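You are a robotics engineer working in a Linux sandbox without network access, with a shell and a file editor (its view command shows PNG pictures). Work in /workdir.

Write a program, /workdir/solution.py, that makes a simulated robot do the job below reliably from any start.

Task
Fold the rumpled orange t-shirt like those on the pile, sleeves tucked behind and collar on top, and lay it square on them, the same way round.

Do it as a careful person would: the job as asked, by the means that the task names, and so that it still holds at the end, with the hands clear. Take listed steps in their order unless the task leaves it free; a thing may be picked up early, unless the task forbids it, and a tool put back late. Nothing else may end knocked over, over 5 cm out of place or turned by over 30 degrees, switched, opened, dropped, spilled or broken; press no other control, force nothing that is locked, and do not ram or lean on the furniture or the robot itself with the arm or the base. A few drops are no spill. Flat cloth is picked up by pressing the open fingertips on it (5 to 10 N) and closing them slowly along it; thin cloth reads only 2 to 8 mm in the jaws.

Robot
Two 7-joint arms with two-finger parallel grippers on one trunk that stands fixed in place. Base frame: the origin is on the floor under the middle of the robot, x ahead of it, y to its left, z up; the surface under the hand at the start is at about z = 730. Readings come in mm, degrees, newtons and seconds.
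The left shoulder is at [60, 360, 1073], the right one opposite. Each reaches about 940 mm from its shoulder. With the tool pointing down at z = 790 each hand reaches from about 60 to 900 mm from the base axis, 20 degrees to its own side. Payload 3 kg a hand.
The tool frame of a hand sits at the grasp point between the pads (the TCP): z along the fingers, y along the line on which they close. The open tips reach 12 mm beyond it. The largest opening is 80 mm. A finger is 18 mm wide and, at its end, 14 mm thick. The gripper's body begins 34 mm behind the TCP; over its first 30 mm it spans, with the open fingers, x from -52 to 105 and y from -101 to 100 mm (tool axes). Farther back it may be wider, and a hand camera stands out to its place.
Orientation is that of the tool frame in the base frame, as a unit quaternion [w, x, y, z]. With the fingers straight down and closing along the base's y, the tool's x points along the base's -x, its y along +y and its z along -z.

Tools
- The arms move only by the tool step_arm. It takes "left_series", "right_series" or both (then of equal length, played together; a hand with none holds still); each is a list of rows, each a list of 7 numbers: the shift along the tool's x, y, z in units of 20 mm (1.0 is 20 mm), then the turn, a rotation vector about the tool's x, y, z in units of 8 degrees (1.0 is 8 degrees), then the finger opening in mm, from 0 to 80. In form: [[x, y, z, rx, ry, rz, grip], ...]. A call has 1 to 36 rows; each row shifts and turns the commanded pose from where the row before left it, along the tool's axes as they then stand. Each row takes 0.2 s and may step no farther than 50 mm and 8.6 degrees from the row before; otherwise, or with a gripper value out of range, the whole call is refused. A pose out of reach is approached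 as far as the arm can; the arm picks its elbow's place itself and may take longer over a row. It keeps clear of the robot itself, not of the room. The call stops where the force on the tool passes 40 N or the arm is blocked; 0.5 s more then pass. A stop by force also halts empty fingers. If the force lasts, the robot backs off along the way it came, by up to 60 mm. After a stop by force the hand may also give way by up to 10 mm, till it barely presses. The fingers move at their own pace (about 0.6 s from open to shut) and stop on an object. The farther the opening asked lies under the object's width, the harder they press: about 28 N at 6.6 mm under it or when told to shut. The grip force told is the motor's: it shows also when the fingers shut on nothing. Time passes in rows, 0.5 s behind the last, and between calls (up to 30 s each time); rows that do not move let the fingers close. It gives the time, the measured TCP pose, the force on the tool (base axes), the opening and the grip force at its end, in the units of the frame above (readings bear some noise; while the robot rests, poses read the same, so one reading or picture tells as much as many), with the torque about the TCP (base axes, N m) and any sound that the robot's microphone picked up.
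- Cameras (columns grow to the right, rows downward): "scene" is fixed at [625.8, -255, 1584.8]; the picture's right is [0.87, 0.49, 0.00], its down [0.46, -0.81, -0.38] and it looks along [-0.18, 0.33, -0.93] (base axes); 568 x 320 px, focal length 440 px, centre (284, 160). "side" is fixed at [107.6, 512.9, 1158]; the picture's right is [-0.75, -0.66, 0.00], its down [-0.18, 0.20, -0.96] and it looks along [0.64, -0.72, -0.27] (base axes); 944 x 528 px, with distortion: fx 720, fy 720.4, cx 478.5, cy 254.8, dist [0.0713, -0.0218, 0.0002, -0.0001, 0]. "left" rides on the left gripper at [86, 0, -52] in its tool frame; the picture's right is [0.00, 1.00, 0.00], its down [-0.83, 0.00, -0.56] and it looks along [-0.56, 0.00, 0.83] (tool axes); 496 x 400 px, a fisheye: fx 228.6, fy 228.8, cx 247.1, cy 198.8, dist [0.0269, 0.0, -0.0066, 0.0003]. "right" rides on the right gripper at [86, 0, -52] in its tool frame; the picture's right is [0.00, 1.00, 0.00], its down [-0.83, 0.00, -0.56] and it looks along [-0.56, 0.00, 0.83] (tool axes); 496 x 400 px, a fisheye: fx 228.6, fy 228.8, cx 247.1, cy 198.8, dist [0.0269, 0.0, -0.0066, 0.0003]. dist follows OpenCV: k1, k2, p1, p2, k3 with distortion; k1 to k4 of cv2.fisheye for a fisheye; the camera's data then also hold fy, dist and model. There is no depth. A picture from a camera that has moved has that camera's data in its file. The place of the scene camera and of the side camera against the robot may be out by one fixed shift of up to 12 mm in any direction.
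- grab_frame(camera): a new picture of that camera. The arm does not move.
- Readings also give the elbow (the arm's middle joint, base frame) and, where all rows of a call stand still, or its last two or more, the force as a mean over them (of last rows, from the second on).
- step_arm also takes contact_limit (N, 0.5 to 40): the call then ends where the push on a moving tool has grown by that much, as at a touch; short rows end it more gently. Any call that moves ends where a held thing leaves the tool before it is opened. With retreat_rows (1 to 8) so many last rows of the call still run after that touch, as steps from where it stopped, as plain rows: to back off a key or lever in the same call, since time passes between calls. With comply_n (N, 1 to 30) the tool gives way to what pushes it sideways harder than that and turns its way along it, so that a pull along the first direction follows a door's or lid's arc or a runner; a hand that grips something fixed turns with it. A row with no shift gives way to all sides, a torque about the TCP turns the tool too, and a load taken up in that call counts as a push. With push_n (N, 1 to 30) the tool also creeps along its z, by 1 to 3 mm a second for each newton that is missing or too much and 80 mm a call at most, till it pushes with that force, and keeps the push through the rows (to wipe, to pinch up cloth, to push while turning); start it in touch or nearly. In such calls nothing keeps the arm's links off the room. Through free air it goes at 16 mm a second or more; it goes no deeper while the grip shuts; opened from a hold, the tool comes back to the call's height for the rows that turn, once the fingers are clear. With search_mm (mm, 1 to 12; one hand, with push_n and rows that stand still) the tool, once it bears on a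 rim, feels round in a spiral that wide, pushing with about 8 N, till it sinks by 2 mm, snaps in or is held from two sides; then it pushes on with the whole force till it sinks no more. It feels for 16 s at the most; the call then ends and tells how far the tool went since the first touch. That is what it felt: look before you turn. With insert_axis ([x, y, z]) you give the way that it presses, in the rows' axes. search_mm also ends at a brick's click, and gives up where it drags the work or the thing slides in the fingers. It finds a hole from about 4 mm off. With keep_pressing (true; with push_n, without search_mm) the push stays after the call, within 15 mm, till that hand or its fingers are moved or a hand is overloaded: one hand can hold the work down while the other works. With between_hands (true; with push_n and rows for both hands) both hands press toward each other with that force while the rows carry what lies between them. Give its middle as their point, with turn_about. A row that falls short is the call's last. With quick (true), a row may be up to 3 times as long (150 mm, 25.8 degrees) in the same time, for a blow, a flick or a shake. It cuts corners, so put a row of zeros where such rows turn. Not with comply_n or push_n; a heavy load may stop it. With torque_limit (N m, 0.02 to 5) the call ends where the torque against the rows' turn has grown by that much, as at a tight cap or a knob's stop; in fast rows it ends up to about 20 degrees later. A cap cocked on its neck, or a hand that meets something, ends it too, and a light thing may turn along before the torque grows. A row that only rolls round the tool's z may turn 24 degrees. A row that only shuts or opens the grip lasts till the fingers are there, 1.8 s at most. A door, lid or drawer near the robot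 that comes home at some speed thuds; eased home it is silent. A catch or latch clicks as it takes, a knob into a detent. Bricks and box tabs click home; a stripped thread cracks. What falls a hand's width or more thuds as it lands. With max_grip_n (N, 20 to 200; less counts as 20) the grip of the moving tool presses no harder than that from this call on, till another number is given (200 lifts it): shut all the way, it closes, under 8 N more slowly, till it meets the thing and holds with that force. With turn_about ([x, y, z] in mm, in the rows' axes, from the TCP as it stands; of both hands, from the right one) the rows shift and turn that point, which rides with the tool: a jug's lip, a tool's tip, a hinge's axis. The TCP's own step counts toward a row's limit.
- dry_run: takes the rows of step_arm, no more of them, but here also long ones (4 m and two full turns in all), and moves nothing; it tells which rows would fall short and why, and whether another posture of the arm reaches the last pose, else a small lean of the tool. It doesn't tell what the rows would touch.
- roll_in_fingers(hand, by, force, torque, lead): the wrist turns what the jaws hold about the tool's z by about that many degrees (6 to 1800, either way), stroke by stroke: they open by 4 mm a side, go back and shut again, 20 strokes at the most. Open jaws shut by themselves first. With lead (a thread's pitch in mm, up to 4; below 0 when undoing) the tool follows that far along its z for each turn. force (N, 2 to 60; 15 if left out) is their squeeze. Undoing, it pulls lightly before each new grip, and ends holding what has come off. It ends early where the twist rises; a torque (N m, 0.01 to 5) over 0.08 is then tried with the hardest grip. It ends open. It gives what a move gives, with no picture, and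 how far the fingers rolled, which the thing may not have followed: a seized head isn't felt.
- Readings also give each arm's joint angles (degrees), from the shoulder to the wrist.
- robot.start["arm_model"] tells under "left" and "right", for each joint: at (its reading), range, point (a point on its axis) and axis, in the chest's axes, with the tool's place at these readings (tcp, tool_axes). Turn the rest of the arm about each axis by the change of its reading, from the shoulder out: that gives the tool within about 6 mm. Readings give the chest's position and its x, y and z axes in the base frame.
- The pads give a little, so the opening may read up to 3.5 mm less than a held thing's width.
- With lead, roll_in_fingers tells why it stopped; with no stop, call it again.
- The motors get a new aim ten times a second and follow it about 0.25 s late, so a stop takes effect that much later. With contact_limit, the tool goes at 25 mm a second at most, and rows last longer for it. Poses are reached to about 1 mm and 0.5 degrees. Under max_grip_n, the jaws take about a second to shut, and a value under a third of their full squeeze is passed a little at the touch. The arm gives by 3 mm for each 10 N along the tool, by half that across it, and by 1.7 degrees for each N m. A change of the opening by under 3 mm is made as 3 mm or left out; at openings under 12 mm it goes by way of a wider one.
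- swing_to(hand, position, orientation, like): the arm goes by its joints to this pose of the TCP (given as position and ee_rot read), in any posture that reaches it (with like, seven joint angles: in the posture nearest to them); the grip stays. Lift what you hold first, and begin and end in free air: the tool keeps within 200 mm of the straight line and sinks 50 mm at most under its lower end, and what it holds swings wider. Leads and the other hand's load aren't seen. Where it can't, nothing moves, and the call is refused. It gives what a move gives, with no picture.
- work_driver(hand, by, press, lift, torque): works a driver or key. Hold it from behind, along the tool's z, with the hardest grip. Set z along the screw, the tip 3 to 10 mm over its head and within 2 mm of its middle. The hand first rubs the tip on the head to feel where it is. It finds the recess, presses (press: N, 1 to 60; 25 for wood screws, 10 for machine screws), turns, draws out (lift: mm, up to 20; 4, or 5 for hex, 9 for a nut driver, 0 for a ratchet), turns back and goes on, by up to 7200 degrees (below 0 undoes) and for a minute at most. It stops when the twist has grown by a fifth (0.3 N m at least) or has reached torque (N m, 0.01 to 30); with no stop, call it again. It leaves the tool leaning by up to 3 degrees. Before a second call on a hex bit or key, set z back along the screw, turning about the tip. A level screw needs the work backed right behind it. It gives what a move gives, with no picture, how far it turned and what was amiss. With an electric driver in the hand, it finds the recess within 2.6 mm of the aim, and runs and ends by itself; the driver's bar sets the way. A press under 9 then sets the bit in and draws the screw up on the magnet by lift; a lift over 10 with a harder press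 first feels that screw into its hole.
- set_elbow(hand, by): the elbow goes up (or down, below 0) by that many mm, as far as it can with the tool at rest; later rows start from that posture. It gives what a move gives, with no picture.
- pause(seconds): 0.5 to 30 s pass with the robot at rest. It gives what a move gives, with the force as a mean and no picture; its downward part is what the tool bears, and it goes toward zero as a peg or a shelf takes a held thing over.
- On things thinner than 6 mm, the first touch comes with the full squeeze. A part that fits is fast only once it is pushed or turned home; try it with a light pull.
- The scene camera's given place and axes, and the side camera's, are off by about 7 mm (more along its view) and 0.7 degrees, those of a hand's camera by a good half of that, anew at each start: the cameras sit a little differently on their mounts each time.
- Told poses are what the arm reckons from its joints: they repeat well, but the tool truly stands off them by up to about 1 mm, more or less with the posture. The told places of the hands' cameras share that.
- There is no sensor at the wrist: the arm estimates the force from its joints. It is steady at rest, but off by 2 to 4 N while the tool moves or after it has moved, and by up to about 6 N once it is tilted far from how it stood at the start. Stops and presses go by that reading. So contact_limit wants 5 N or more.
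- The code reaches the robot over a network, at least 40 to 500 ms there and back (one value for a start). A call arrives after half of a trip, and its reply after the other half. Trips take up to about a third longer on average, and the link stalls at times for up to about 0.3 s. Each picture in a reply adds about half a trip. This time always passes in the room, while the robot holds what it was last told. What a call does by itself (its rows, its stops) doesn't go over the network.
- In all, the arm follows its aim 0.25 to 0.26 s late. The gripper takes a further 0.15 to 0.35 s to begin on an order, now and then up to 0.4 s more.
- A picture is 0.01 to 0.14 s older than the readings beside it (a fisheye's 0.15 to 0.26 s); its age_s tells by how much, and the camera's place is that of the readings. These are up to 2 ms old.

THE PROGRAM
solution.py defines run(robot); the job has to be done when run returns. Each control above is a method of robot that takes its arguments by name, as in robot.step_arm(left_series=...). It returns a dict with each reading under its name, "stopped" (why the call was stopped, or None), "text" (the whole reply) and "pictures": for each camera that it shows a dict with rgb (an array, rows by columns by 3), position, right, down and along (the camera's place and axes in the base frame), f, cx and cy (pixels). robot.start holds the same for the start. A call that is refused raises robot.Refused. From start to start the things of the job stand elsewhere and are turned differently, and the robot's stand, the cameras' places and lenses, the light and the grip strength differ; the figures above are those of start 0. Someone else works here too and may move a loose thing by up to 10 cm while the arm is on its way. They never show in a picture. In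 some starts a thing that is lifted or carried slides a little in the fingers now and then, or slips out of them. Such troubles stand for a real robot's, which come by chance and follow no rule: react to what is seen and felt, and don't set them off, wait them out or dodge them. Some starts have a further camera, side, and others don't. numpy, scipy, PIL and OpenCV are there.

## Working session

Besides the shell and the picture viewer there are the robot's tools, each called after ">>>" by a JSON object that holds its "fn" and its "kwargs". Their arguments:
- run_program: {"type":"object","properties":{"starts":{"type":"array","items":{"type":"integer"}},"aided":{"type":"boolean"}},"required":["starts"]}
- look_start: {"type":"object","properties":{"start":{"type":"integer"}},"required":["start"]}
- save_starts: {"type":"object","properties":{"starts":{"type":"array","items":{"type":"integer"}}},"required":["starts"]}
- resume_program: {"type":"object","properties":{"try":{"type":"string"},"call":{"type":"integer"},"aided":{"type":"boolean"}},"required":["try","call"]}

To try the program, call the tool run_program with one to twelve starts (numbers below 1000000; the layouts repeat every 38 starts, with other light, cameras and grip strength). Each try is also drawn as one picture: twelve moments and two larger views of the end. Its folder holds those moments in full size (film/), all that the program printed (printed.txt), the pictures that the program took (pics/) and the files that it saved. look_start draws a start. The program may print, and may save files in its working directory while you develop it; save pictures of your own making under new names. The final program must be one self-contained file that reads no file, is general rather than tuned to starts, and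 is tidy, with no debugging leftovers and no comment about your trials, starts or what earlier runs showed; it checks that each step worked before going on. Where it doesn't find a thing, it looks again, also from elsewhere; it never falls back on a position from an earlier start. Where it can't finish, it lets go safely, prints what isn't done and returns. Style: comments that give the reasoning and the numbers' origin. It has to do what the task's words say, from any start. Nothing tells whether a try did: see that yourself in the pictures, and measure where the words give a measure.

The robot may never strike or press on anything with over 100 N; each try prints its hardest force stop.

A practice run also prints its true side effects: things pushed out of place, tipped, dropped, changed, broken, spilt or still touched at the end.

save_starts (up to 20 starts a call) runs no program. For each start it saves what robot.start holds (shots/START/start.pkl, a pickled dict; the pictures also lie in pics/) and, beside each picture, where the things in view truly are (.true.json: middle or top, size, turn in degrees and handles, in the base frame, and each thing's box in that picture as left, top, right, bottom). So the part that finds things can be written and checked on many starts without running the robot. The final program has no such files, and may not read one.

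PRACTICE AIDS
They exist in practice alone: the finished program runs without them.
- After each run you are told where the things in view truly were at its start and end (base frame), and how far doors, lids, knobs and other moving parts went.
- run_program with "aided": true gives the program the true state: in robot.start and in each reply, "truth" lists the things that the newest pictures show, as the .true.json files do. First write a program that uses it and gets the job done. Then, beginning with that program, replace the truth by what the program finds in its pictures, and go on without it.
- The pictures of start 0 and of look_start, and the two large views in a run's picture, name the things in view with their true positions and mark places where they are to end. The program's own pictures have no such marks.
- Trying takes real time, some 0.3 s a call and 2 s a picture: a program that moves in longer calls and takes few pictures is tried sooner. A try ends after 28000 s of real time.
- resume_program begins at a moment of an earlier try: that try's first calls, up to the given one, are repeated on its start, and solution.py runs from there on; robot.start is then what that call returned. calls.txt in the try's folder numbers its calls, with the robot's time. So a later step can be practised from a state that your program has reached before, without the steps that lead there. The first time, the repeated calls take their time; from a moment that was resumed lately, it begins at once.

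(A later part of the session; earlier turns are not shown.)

>>> {"fn": "run_program", "kwargs": {"starts": [592041,336076,819819,659993,830918,436671,178691,476346,14650,467763,601984,342407]}}

```text
start 592041: the program ran to its end; ended at 344 s after 183 calls; force stops 0; side effects: none; picture: runs/036_start592041/film.png
truly, at the start (base frame, mm): orange t-shirt middle [646.0, -4.0, 756.0], its own corners (two of the hem, then the upper outer ends) [[600.0, -43.0, 736.0], [611.0, 10.0, 732.0], [665.0, -33.0, 731.0], [600.0, 135.0, 737.0]], the middle of its top edge [672.0, 44.0, 732.0], 20% lying open; folded orange t-shirt middle [704.0, -376.0, 761.0], turned -59.0 degrees; folded orange t-shirt middle [706.0, -384.0, 740.0], turned -62.0 degrees
truly, at the end (base frame, mm): orange t-shirt middle [695.0, -373.0, 785.0], its own corners (two of the hem, then the upper outer ends) [[734.0, -285.0, 774.0], [819.0, -394.0, 774.0], [731.0, -316.0, 794.0], [729.0, -322.0, 784.0]], the middle of its top edge [796.0, -295.0, 773.0], 29% lying open; folded orange t-shirt middle [708.0, -371.0, 761.0], turned -57.0 degrees; folded orange t-shirt middle [709.0, -375.0, 740.0], turned -59.0 degrees
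The shirt lies folded on the pile.

start 336076: the program ran to its end; ended at 439 s after 203 calls; force stops 1, the hardest at 40 N; side effects: none; picture: runs/036_start336076/film.png
truly, at the start (base frame, mm): orange t-shirt middle [594.0, -147.0, 756.0], its own corners (two of the hem, then the upper outer ends) [[535.0, -153.0, 736.0], [574.0, -116.0, 732.0], [594.0, -182.0, 731.0], [634.0, -7.0, 737.0]], the middle of its top edge [644.0, -122.0, 732.0], 20% lying open; folded orange t-shirt middle [672.0, -410.0, 761.0], turned -108.0 degrees; folded orange t-shirt middle [668.0, -417.0, 740.0], turned -111.0 degrees
truly, at the end (base frame, mm): orange t-shirt middle [660.0, -406.0, 785.0], its own corners (two of the hem, then the upper outer ends) [[765.0, -358.0, 778.0], [723.0, -512.0, 777.0], [714.0, -390.0, 792.0], [684.0, -388.0, 785.0]], the middle of its top edge [781.0, -443.0, 772.0], 29% lying open; folded orange t-shirt middle [667.0, -413.0, 761.0], turned -107.0 degrees; folded orange t-shirt middle [669.0, -422.0, 740.0], turned -108.0 degrees
The shirt lies folded on the pile.

start 819819: the program ran to its end; ended at 471 s after 220 calls; force stops 0; side effects: none; picture: runs/036_start819819/film.png
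truly, at the start (base frame, mm): orange t-shirt middle [606.0, -45.0, 756.0], its own corners (two of the hem, then the upper outer ends) [[546.0, -48.0, 736.0], [587.0, -13.0, 732.0], [604.0, -80.0, 731.0], [654.0, 93.0, 737.0]], the middle of its top edge [656.0, -23.0, 732.0], 20% lying open; folded orange t-shirt middle [614.0, -321.0, 761.0], turned -121.0 degrees; folded orange t-shirt middle [609.0, -322.0, 740.0], turned -123.0 degrees
truly, at the end (base frame, mm): orange t-shirt middle [598.0, -305.0, 786.0], its own corners (two of the hem, then the upper outer ends) [[706.0, -307.0, 782.0], [638.0, -426.0, 773.0], [658.0, -301.0, 791.0], [651.0, -301.0, 784.0]], the middle of its top edge [700.0, -361.0, 774.0], 28% lying open; folded orange t-shirt middle [607.0, -318.0, 761.0], turned -118.0 degrees; folded orange t-shirt middle [608.0, -322.0, 740.0], turned -121.0 degrees
The shirt lies folded on the pile.

start 659993: the program ran to its end; ended at 1148 s after 535 calls; force stops 0; side effects: none; picture: runs/036_start659993/film.png
truly, at the start (base frame, mm): orange t-shirt middle [545.0, 67.0, 756.0], its own corners (two of the hem, then the upper outer ends) [[488.0, 49.0, 736.0], [519.0, 93.0, 732.0], [551.0, 32.0, 731.0], [558.0, 212.0, 737.0]], the middle of its top edge [588.0, 101.0, 732.0], 21% lying open; folded orange t-shirt middle [682.0, -355.0, 761.0], turned -95.0 degrees; folded orange t-shirt middle [679.0, -368.0, 740.0], turned -98.0 degrees
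truly, at the end (base frame, mm): orange t-shirt middle [670.0, -356.0, 783.0], its own corners (two of the hem, then the upper outer ends) [[782.0, -314.0, 784.0], [795.0, -437.0, 779.0], [728.0, -347.0, 788.0], [708.0, -326.0, 781.0]], the middle of its top edge [788.0, -359.0, 780.0], 30% lying open; folded orange t-shirt middle [678.0, -358.0, 761.0], turned -95.0 degrees; folded orange t-shirt middle [681.0, -366.0, 740.0], turned -95.0 degrees
Setback: the fold came out crooked
Setback: the shirt does not come to lie smooth
The shirt lies folded on the pile.

start 830918: the program ran to its end; ended at 411 s after 217 calls; force stops 0; side effects: none; picture: runs/036_start830918/film.png
truly, at the start (base frame, mm): orange t-shirt middle [430.0, 43.0, 756.0], its own corners (two of the hem, then the upper outer ends) [[376.0, 18.0, 736.0], [400.0, 66.0, 732.0], [441.0, 10.0, 731.0], [422.0, 189.0, 737.0]], the middle of its top edge [468.0, 83.0, 732.0], 21% lying open; folded orange t-shirt middle [381.0, -311.0, 761.0], turned -93.0 degrees; folded orange t-shirt middle [378.0, -322.0, 740.0], turned -96.0 degrees
truly, at the end (base frame, mm): orange t-shirt middle [367.0, -316.0, 787.0], its own corners (two of the hem, then the upper outer ends) [[446.0, -246.0, 782.0], [458.0, -385.0, 782.0], [415.0, -279.0, 800.0], [373.0, -283.0, 784.0]], the middle of its top edge [493.0, -310.0, 773.0], 28% lying open; folded orange t-shirt middle [382.0, -318.0, 761.0], turned -87.0 degrees; folded orange t-shirt middle [383.0, -322.0, 740.0], turned -90.0 degrees
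The shirt lies folded on the pile.

start 436671: the program ran to its end; ended at 367 s after 183 calls; force stops 0; side effects: none; picture: runs/036_start436671/film.png
truly, at the start (base frame, mm): orange t-shirt middle [615.0, -205.0, 756.0], its own corners (two of the hem, then the upper outer ends) [[558.0, -219.0, 736.0], [591.0, -177.0, 732.0], [620.0, -239.0, 731.0], [635.0, -60.0, 737.0]], the middle of its top edge [661.0, -173.0, 732.0], 20% lying open; folded orange t-shirt middle [650.0, -586.0, 761.0], turned -74.0 degrees; folded orange t-shirt middle [652.0, -588.0, 740.0], turned -77.0 degrees
truly, at the end (base frame, mm): orange t-shirt middle [650.0, -578.0, 785.0], its own corners (two of the hem, then the upper outer ends) [[706.0, -465.0, 782.0], [753.0, -626.0, 781.0], [696.0, -519.0, 788.0], [680.0, -515.0, 785.0]], the middle of its top edge [769.0, -539.0, 773.0], 29% lying open; folded orange t-shirt middle [660.0, -583.0, 761.0], turned -73.0 degrees; folded orange t-shirt middle [662.0, -581.0, 740.0], turned -74.0 degrees
The shirt lies folded on the pile.

start 178691: the program ran to its end; ended at 367 s after 204 calls; force stops 0; side effects: none; picture: runs/036_start178691/film.png
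truly, at the start (base frame, mm): orange t-shirt middle [598.0, -35.0, 756.0], its own corners (two of the hem, then the upper outer ends) [[538.0, -34.0, 736.0], [581.0, -2.0, 732.0], [594.0, -70.0, 731.0], [655.0, 99.0, 737.0]], the middle of its top edge [650.0, -16.0, 732.0], 20% lying open; folded orange t-shirt middle [576.0, -468.0, 761.0], turned -76.0 degrees; folded orange t-shirt middle [579.0, -469.0, 740.0], turned -78.0 degrees
truly, at the end (base frame, mm): orange t-shirt middle [564.0, -474.0, 785.0], its own corners (two of the hem, then the upper outer ends) [[637.0, -369.0, 773.0], [688.0, -519.0, 776.0], [602.0, -429.0, 801.0], [597.0, -410.0, 795.0]], the middle of its top edge [688.0, -439.0, 773.0], 30% lying open; folded orange t-shirt middle [579.0, -469.0, 761.0], turned -75.0 degrees; folded orange t-shirt middle [581.0, -467.0, 740.0], turned -76.0 degrees
The shirt lies folded on the pile.

start 476346: the program ran to its end; ended at 998 s after 461 calls; force stops 0; side effects: none; picture: runs/036_start476346/film.png
truly, at the start (base frame, mm): orange t-shirt middle [721.0, -154.0, 756.0], its own corners (two of the hem, then the upper outer ends) [[661.0, -153.0, 736.0], [704.0, -121.0, 732.0], [716.0, -189.0, 731.0], [779.0, -20.0, 737.0]], the middle of its top edge [773.0, -136.0, 732.0], 20% lying open; folded orange t-shirt middle [568.0, -424.0, 761.0], turned -89.0 degrees; folded orange t-shirt middle [566.0, -433.0, 740.0], turned -92.0 degrees; wash basket middle [945.0, 360.0, 795.0], turned -90.0 degrees
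truly, at the end (base frame, mm): orange t-shirt middle [552.0, -430.0, 784.0], its own corners (two of the hem, then the upper outer ends) [[644.0, -377.0, 780.0], [650.0, -513.0, 789.0], [621.0, -415.0, 788.0], [567.0, -389.0, 789.0]], the middle of its top edge [675.0, -428.0, 773.0], 29% lying open; folded orange t-shirt middle [577.0, -429.0, 761.0], turned -87.0 degrees; folded orange t-shirt middle [578.0, -432.0, 740.0], turned -89.0 degrees
Setback: the shirt is not neat: it is too wide
The shirt lies folded on the pile.

start 14650: the program ran to its end; ended at 432 s after 217 calls; force stops 0; side effects: none; picture: runs/036_start14650/film.png
truly, at the start (base frame, mm): orange t-shirt middle [610.0, 20.0, 756.0], its own corners (two of the hem, then the upper outer ends) [[551.0, 12.0, 736.0], [588.0, 50.0, 732.0], [611.0, -15.0, 731.0], [645.0, 162.0, 737.0]], the middle of its top edge [658.0, 47.0, 732.0], 20% lying open; folded orange t-shirt middle [638.0, -348.0, 761.0], turned -93.0 degrees; folded orange t-shirt middle [636.0, -359.0, 740.0], turned -95.0 degrees
truly, at the end (base frame, mm): orange t-shirt middle [618.0, -341.0, 786.0], its own corners (two of the hem, then the upper outer ends) [[695.0, -266.0, 779.0], [702.0, -419.0, 773.0], [683.0, -331.0, 776.0], [633.0, -316.0, 776.0]], the middle of its top edge [750.0, -341.0, 772.0], 29% lying open; folded orange t-shirt middle [632.0, -348.0, 761.0], turned -92.0 degrees; folded orange t-shirt middle [635.0, -354.0, 740.0], turned -93.0 degrees
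The shirt lies folded on the pile.

start 467763: the program ran to its end; ended at 1185 s after 498 calls; force stops 0; side effects: none; picture: runs/036_start467763/film.png
truly, at the start (base frame, mm): orange t-shirt middle [683.0, 47.0, 756.0], its own corners (two of the hem, then the upper outer ends) [[631.0, 19.0, 736.0], [653.0, 68.0, 732.0], [697.0, 15.0, 731.0], [668.0, 193.0, 737.0]], the middle of its top edge [720.0, 89.0, 732.0], 20% lying open; folded orange t-shirt middle [760.0, -403.0, 761.0], turned -74.0 degrees; folded orange t-shirt middle [762.0, -405.0, 740.0], turned -77.0 degrees
truly, at the end (base frame, mm): orange t-shirt middle [766.0, -400.0, 784.0], its own corners (two of the hem, then the upper outer ends) [[851.0, -322.0, 779.0], [888.0, -451.0, 775.0], [832.0, -359.0, 786.0], [802.0, -342.0, 786.0]], the middle of its top edge [881.0, -367.0, 774.0], 29% lying open; folded orange t-shirt middle [772.0, -394.0, 761.0], turned -72.0 degrees; folded orange t-shirt middle [775.0, -394.0, 740.0], turned -73.0 degrees
Setback: the shirt is not neat: it is too wide
The shirt lies folded on the pile.

start 601984: the program ran to its end; ended at 459 s after 207 calls; force stops 0; side effects: none; picture: runs/036_start601984/film.png
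truly, at the start (base frame, mm): orange t-shirt middle [557.0, 51.0, 756.0], its own corners (two of the hem, then the upper outer ends) [[499.0, 35.0, 736.0], [531.0, 79.0, 732.0], [562.0, 17.0, 731.0], [573.0, 197.0, 737.0]], the middle of its top edge [601.0, 85.0, 732.0], 20% lying open; folded orange t-shirt middle [479.0, -245.0, 761.0], turned -80.0 degrees; folded orange t-shirt middle [481.0, -246.0, 740.0], turned -83.0 degrees; wash basket middle [795.0, 510.0, 795.0], turned -90.0 degrees
truly, at the end (base frame, mm): orange t-shirt middle [468.0, -243.0, 786.0], its own corners (two of the hem, then the upper outer ends) [[529.0, -165.0, 774.0], [565.0, -307.0, 775.0], [529.0, -197.0, 792.0], [518.0, -197.0, 778.0]], the middle of its top edge [587.0, -228.0, 775.0], 29% lying open; folded orange t-shirt middle [479.0, -245.0, 761.0], turned -80.0 degrees; folded orange t-shirt middle [481.0, -246.0, 740.0], turned -83.0 degrees
The shirt lies folded on the pile.

start 342407: the program ran to its end; ended at 396 s after 192 calls; force stops 0; side effects: none; picture: runs/036_start342407/film.png
truly, at the start (base frame, mm): orange t-shirt middle [557.0, 17.0, 756.0], its own corners (two of the hem, then the upper outer ends) [[505.0, -13.0, 736.0], [525.0, 37.0, 732.0], [570.0, -15.0, 731.0], [538.0, 162.0, 737.0]], the middle of its top edge [592.0, 59.0, 732.0], 20% lying open; folded orange t-shirt middle [626.0, -390.0, 761.0], turned -108.0 degrees; folded orange t-shirt middle [622.0, -397.0, 740.0], turned -111.0 degrees
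truly, at the end (base frame, mm): orange t-shirt middle [604.0, -387.0, 785.0], its own corners (two of the hem, then the upper outer ends) [[703.0, -350.0, 778.0], [666.0, -493.0, 773.0], [666.0, -376.0, 799.0], [647.0, -362.0, 789.0]], the middle of its top edge [728.0, -429.0, 773.0], 29% lying open; folded orange t-shirt middle [618.0, -397.0, 761.0], turned -108.0 degrees; folded orange t-shirt middle [619.0, -405.0, 740.0], turned -109.0 degrees
The shirt lies folded on the pile.
```

```bash
cd /workdir; cmp solution.py dev/final_D.py && echo same; cat > dev/t036.txt <<'E'
592041 708 -371 -57 796 -295 695 -373 734 -285 819 -394 704 -376 709 -375 706 -384
336076 667 -413 -107 781 -443 660 -406 765 -358 723 -512 672 -410 669 -422 668 -417
819819 607 -318 -118 700 -361 598 -305 706 -307 638 -426 614 -321 608 -322 609 -322
659993 678 -358 -95 788 -359 670 -356 782 -314 795 -437 682 -355 681 -366 679 -368
830918 382 -318 -87 493 -310 367 -316 446 -246 458 -385 381 -311 383 -322 378 -322
436671 660 -583 -73 769 -539 650 -578 706 -465 753 -626 650 -586 662 -581 652 -588
178691 579 -469 -75 688 -439 564 -474 637 -369 688 -519 576 -468 581 -467 579 -469
476346 577 -429 -87 675 -428 552 -430 644 -377 650 -513 568 -424 578 -432 566 -433
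14650 632 -348 -92 750 -341 618 -341 695 -266 702 -419 638 -348 635 -354 636 -359
467763 772 -394 -72 881 -367 766 -400 851 -322 888 -451 760 -403 775 -394 762 -405
601984 479 -245 -80 587 -228 468 -243 529 -165 565 -307 479 -245 481 -246 481 -246
342407 618 -397 -108 728 -429 604 -387 703 -350 666 -493 626 -390 619 -405 622 -397
E
python3 dev/ends.py 036 dev/t036.txt 592041,336076,819819,659993,830918,436671 1.0; cp view/a.jpg view/e036a.jpg; python3 dev/ends.py 036 dev/t036.txt 178691,476346,14650,467763,601984,342407 1.0; cp view/a.jpg view/e036b.jpg; python3 dev/sizes.py 036 dev/t036.txt
```

```text
same
592041 neck [115.  16.] middle [-12.   5.] hem [[69.0, 58.0], [81.0, -80.0]] pile moved 6.0 9.0
336076 neck [118.   5.] middle [-9.  5.] hem [[78.0, 81.0], [82.0, -78.0]] pile moved 6.0 5.0
819819 neck [102.   6.] middle [-14.   7.] hem [[82.0, 56.0], [78.0, -81.0]] pile moved 8.0 1.0
659993 neck [110.   9.] middle [-8.  1.] hem [[100.0, 53.0], [123.0, -69.0]] pile moved 5.0 3.0
830918 neck [111.   2.] middle [-15.   3.] hem [[68.0, 69.0], [72.0, -71.0]] pile moved 7.0 5.0
436671 neck [117.  10.] middle [-8.  8.] hem [[78.0, 99.0], [76.0, -68.0]] pile moved 10.0 12.0
178691 neck [113.   1.] middle [-16.  -1.] hem [[82.0, 82.0], [92.0, -77.0]] pile moved 3.0 3.0
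476346 neck [98. -4.] middle [-25.   0.] hem [[70.0, 48.0], [69.0, -88.0]] pile moved 10.0 12.0
14650 neck [118.  11.] middle [-14.   7.] hem [[60.0, 84.0], [72.0, -69.0]] pile moved 6.0 5.0
467763 neck [112.  -8.] middle [-8. -4.] hem [[97.0, 44.0], [93.0, -90.0]] pile moved 15.0 17.0
601984 neck [109.  -2.] middle [-10.   4.] hem [[63.0, 70.0], [74.0, -76.0]] pile moved 0.0 0.0
342407 neck [115.   4.] middle [-16.   5.] hem [[66.0, 71.0], [75.0, -76.0]] pile moved 11.0 9.0
592041 cams [-53. -66.] [67. 99.] len -131.0 122.0 254.0
   left   [ 90  90  89  92  94  95  98 100 101 100  94]  from R [ 95  94  96  97  96 100 101 103 105 103  97]
   right  [-111 -110 -111 -112 -113 -114 -117 -121 -124 -111 -101]  from L [ -82  -95 -108 -119 -122 -123 -125 -123 -124 -113 -104]
   width  [201 200 200 204 207 209 215 221 225 211 195] box 225 top-only 225
   own 0.8 something sticks out False
336076 cams [ 30. -82.] [ 61. 104.] len -126.0 126.0 252.0
   left   [ 97 101 100 100 102 106 106 106 106 103  97]  from R [107 107 107 109 108 110 112 112 111 106 101]
   right  [-110 -108 -108 -108 -108 -108 -111 -113 -115 -113 -109]  from L [-116 -114 -116 -118 -119 -121 -119 -123 -125 -121 -113]
   width  [207 209 208 208 210 214 217 219 221 216 206] box 221 top-only 221
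   own 0.48 its collar is off the middle False
819819 cams [ 39. -78.] [ 59. 102.] len -136.0 108.0 244.0
   left   [113 112 109 108 106 105 102 103 103 100  88]  from R [115 112 111 111 110 109 107 107 103  96  84]
   right  [ -95  -95  -98  -99 -102 -106 -110 -113 -114 -101  -52]  from L [ -97  -98  -96  -97  -95  -97 -101 -105 -107  -99  -34]
   width  [208 207 207 207 208 211 212 216 217 201 140] box 227 top-only 220
   own 0.83 something sticks out True
659993 cams [ 10. -85.] [ 59. 104.] len -122.0 119.0 241.0
   left   [ 98 100 102 103 105 107 107 108 108 112  88]  from R [ 90  92  92  95  97  97  99 100 102 102  71]
   right  [-110 -112 -114 -114 -117 -117 -119 -117 -118 -114 -108]  from L [-106 -108 -110 -110 -113 -113 -115 -113 -112 -110 -106]
   width  [208 212 216 217 222 224 226 225 226 226 196] box 231 top-only 217
   own 0.78 its collar is off the middle True
830918 cams [ 15. -85.] [ 64. 103.] len -122.0 124.0 246.0
   left   [94 91 94 95 94 95 95 99 99 96 83]  from R [ 98  93  92  93  96  95  98 103 104  96  85]
   right  [-109 -110 -110 -111 -114 -117 -118 -115 -118 -111 -104]  from L [-111 -112 -114 -113 -112 -113 -114 -115 -114 -109 -100]
   width  [203 201 204 206 208 212 213 214 217 207 187] box 217 top-only 214
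   own 0.42 its collar is off the middle False
436671 cams [-24. -79.] [ 62. 104.] len -132.0 120.0 252.0
   left   [ 99  99  99 100 102 106 108 109 111  98  90]  from R [ 99  99  99 100 100 102 103 106 107  98  90]
   right  [-107 -107 -105 -104 -104 -106 -106 -104 -108 -106  -97]  from L [-109 -109 -109 -111 -108 -108 -109 -108 -110 -108  -95]
   width  [206 206 204 204 206 212 214 213 219 204 187] box 219 top-only 215
   own 0.58 it reaches past the pile's edges False
178691 cams [-25. -86.] [ 55. 100.] len -126.0 118.0 244.0
   left   [ 93  93  94  97  98 100 104 107 108 109  85]  from R [ 88  89  92  95  96  99 100 101 104 104  68]
   right  [-111 -115 -115 -115 -118 -120 -121 -122 -123 -116  -90]  from L [-107 -106 -106 -103 -104 -105 -106 -110 -109 -110  -82]
   width  [204 208 209 212 216 220 225 229 231 225 175] box 232 top-only 214
   own 0.75 its print is pleated False
476346 cams [ -6. -91.] [57. 99.] len -134.0 112.0 246.0
   left   [105 106 103 106 107 102 103 100 100 101  88]  from R [ 99 108 105 102 101 100 101  98  92  85  70]
   right  [-104 -105 -107 -110 -111 -116 -117 -120 -117 -116  -79]  from L [-102 -103 -105 -104 -109 -114 -117 -120 -117 -112  -77]
   width  [209 211 210 216 218 218 220 220 217 217 167] box 227 top-only 226
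   own 0.49 it reaches past the pile's edges False
14650 cams [  2. -83.] [ 60. 103.] len -129.0 120.0 250.0
   left   [101  98  98  99 102 103 105 106 105 103  94]  from R [ 99 100 102 103 102 103 103 104 103 101  92]
   right  [-110 -107 -107 -104 -103 -105 -106 -105 -106 -106 -101]  from L [-116 -111 -109 -110 -107 -105 -106 -105 -104 -104  -97]
   width  [211 205 205 203 205 208 211 211 211 209 195] box 216 top-only 214
   own 0.6 it is creased False
467763 cams [-24. -80.] [ 60. 103.] len -132.0 117.0 249.0
   left   [ 98  96  96  98  97 100 101 103 103 103  90]  from R [100  96  98 100 100 101 103 103 103 103  92]
   right  [-103 -103 -107 -112 -116 -118 -119 -123 -125 -125  -90]  from L [-101 -101 -105 -107 -112 -116 -119 -121 -123 -123  -88]
   width  [201 199 203 210 213 218 220 226 228 228 180] box 228 top-only 226
   own 0.79 it reaches past the pile's edges False
601984 cams [-17. -85.] [ 59. 101.] len -130.0 119.0 248.0
   left   [102 101 103 104 105 103  98  96  97  97  90]  from R [104 103 103 104 103 103 104 104 101  97  92]
   right  [-104 -103 -105 -106 -112 -113 -115 -116 -118 -117 -113]  from L [-108 -109 -109 -110 -110 -113 -117 -118 -120 -119 -113]
   width  [206 204 208 210 217 216 213 212 215 214 203] box 223 top-only 222
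   own 0.48 its collar is not at the far edge False
342407 cams [ 25. -83.] [ 57. 102.] len -141.0 112.0 253.0
   left   [103 102 102 100 100 100 103 101 101 101  90]  from R [106 106 106 106 104 103 103 105 103  99  85]
   right  [-103 -101 -103 -106 -109 -111 -113 -115 -110 -108  -85]  from L [-108 -106 -105 -107 -105 -109 -113 -115 -112 -108  -81]
   width  [206 203 205 206 209 211 216 216 211 209 175] box 218 top-only 218
   own 0.8 it reaches past the pile's edges False
```

View /workdir/view/e036a.jpg

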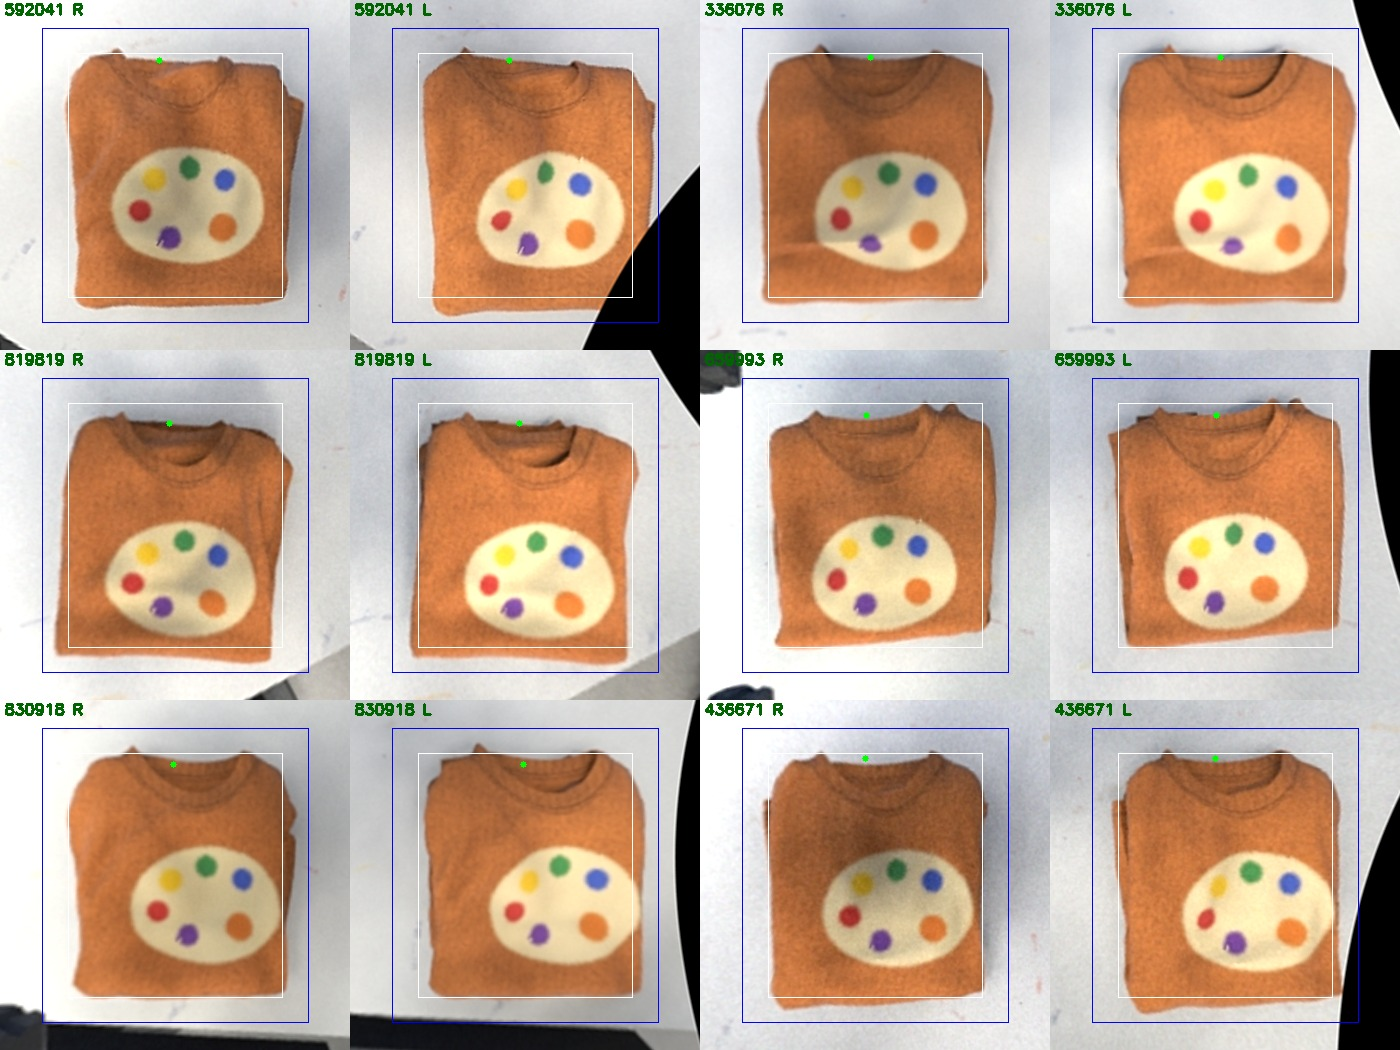

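View /workdir/view/e036b.jpg

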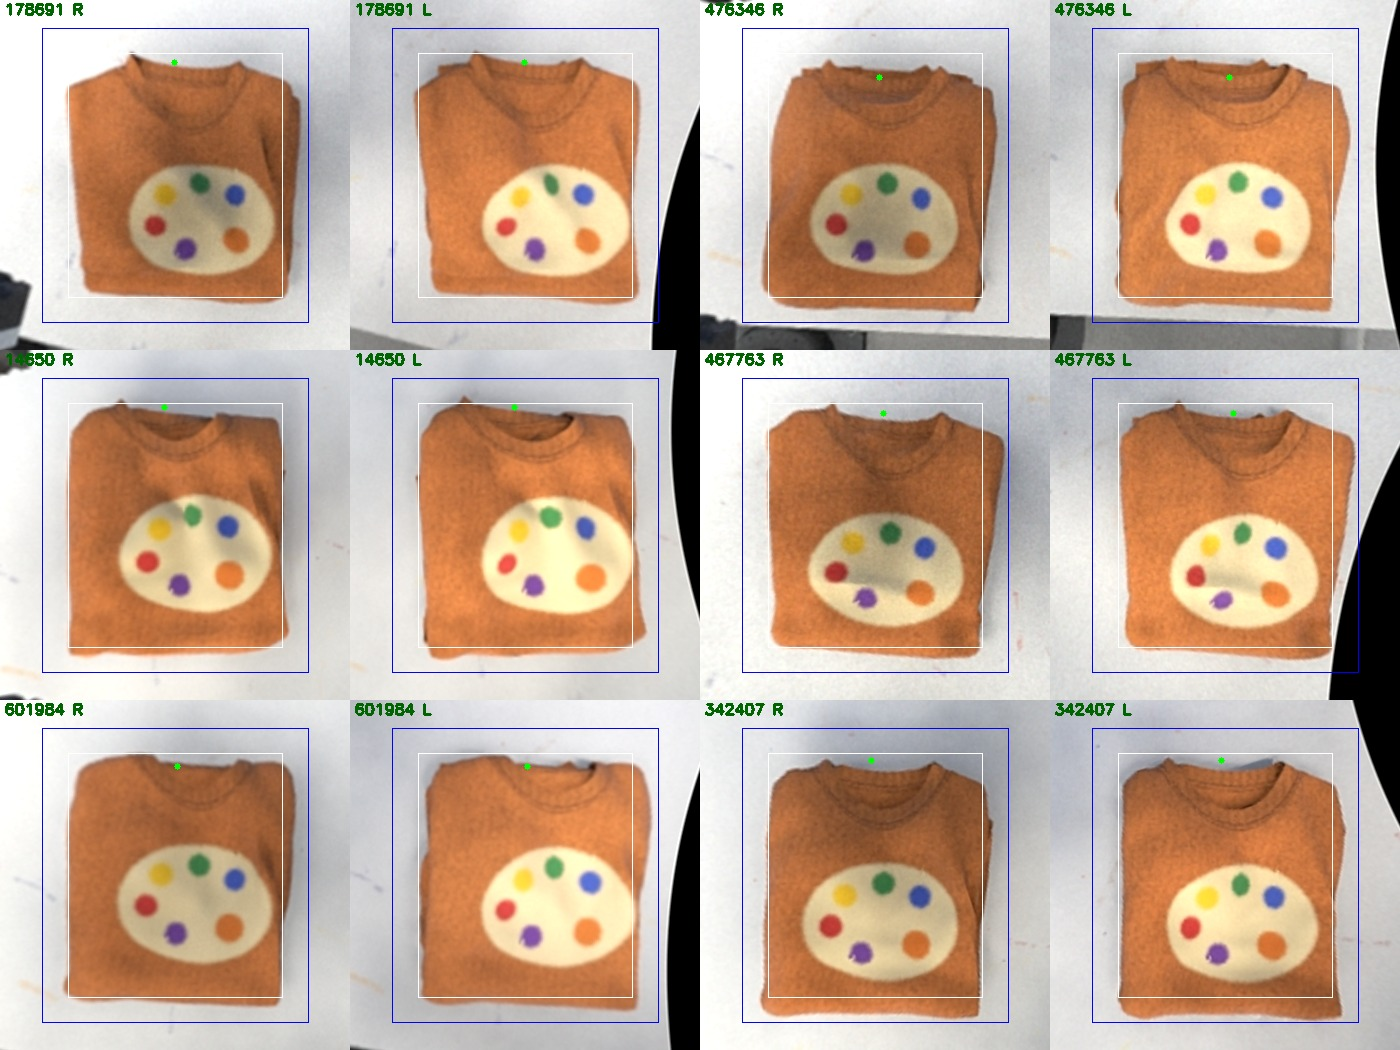

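```bash
cd /workdir; cmp solution.py runs/036_start14650/solution.py && echo "identical to the tried file"; grep -nE "open\(|pickle|truth|\blog\(|dbg\(|DEV|imwrite" solution.py | grep -v np.log; grep -niE "#.*(trial|\btry\b|\btries\b|earlier|\brun [0-9]|start [0-9])" solution.py; grep -n "^import\|^from" solution.py; tail -25 solution.py; cat runs/036_start*/printed.txt | sort | uniq -c
```

```text
identical to the tried file
16:import contextlib
17:import itertools
18:import re
20:import cv2
21:import numpy as np
22:from scipy.optimize import least_squares
23:from scipy.spatial import cKDTree
24:from scipy.spatial.transform import Rotation, Slerp
            self.check_stack(1.3)       # the pile's place is known less well now


ATTEMPTS = 12
PATIENCE = 2400.0                       # s after which no attempt is begun; a whole one takes 300 to 600


def run(robot):
    job = Job(robot)
    for _ in range(ATTEMPTS):
        try:
            job.work()
            print("The shirt lies folded on the pile.")
            return
        except (Trouble, ValueError) as trouble:        # the latter from an outline so odd that a fit has no points
            print("Setback:", trouble)
            job.let_go()
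        if job.arms.now["t"] > PATIENCE:
            break
    with contextlib.suppress(Trouble):
        job.return_pile()
    if not job.stacked:
        print("Not done: the shirt does not lie folded on the pile.")
    if job.home is not None:
        print("Not done: the pile is not back in its place.")
      1 Setback: the fold came out crooked
      1 Setback: the shirt does not come to lie smooth
      2 Setback: the shirt is not neat: it is too wide
     12 The shirt lies folded on the pile.
```

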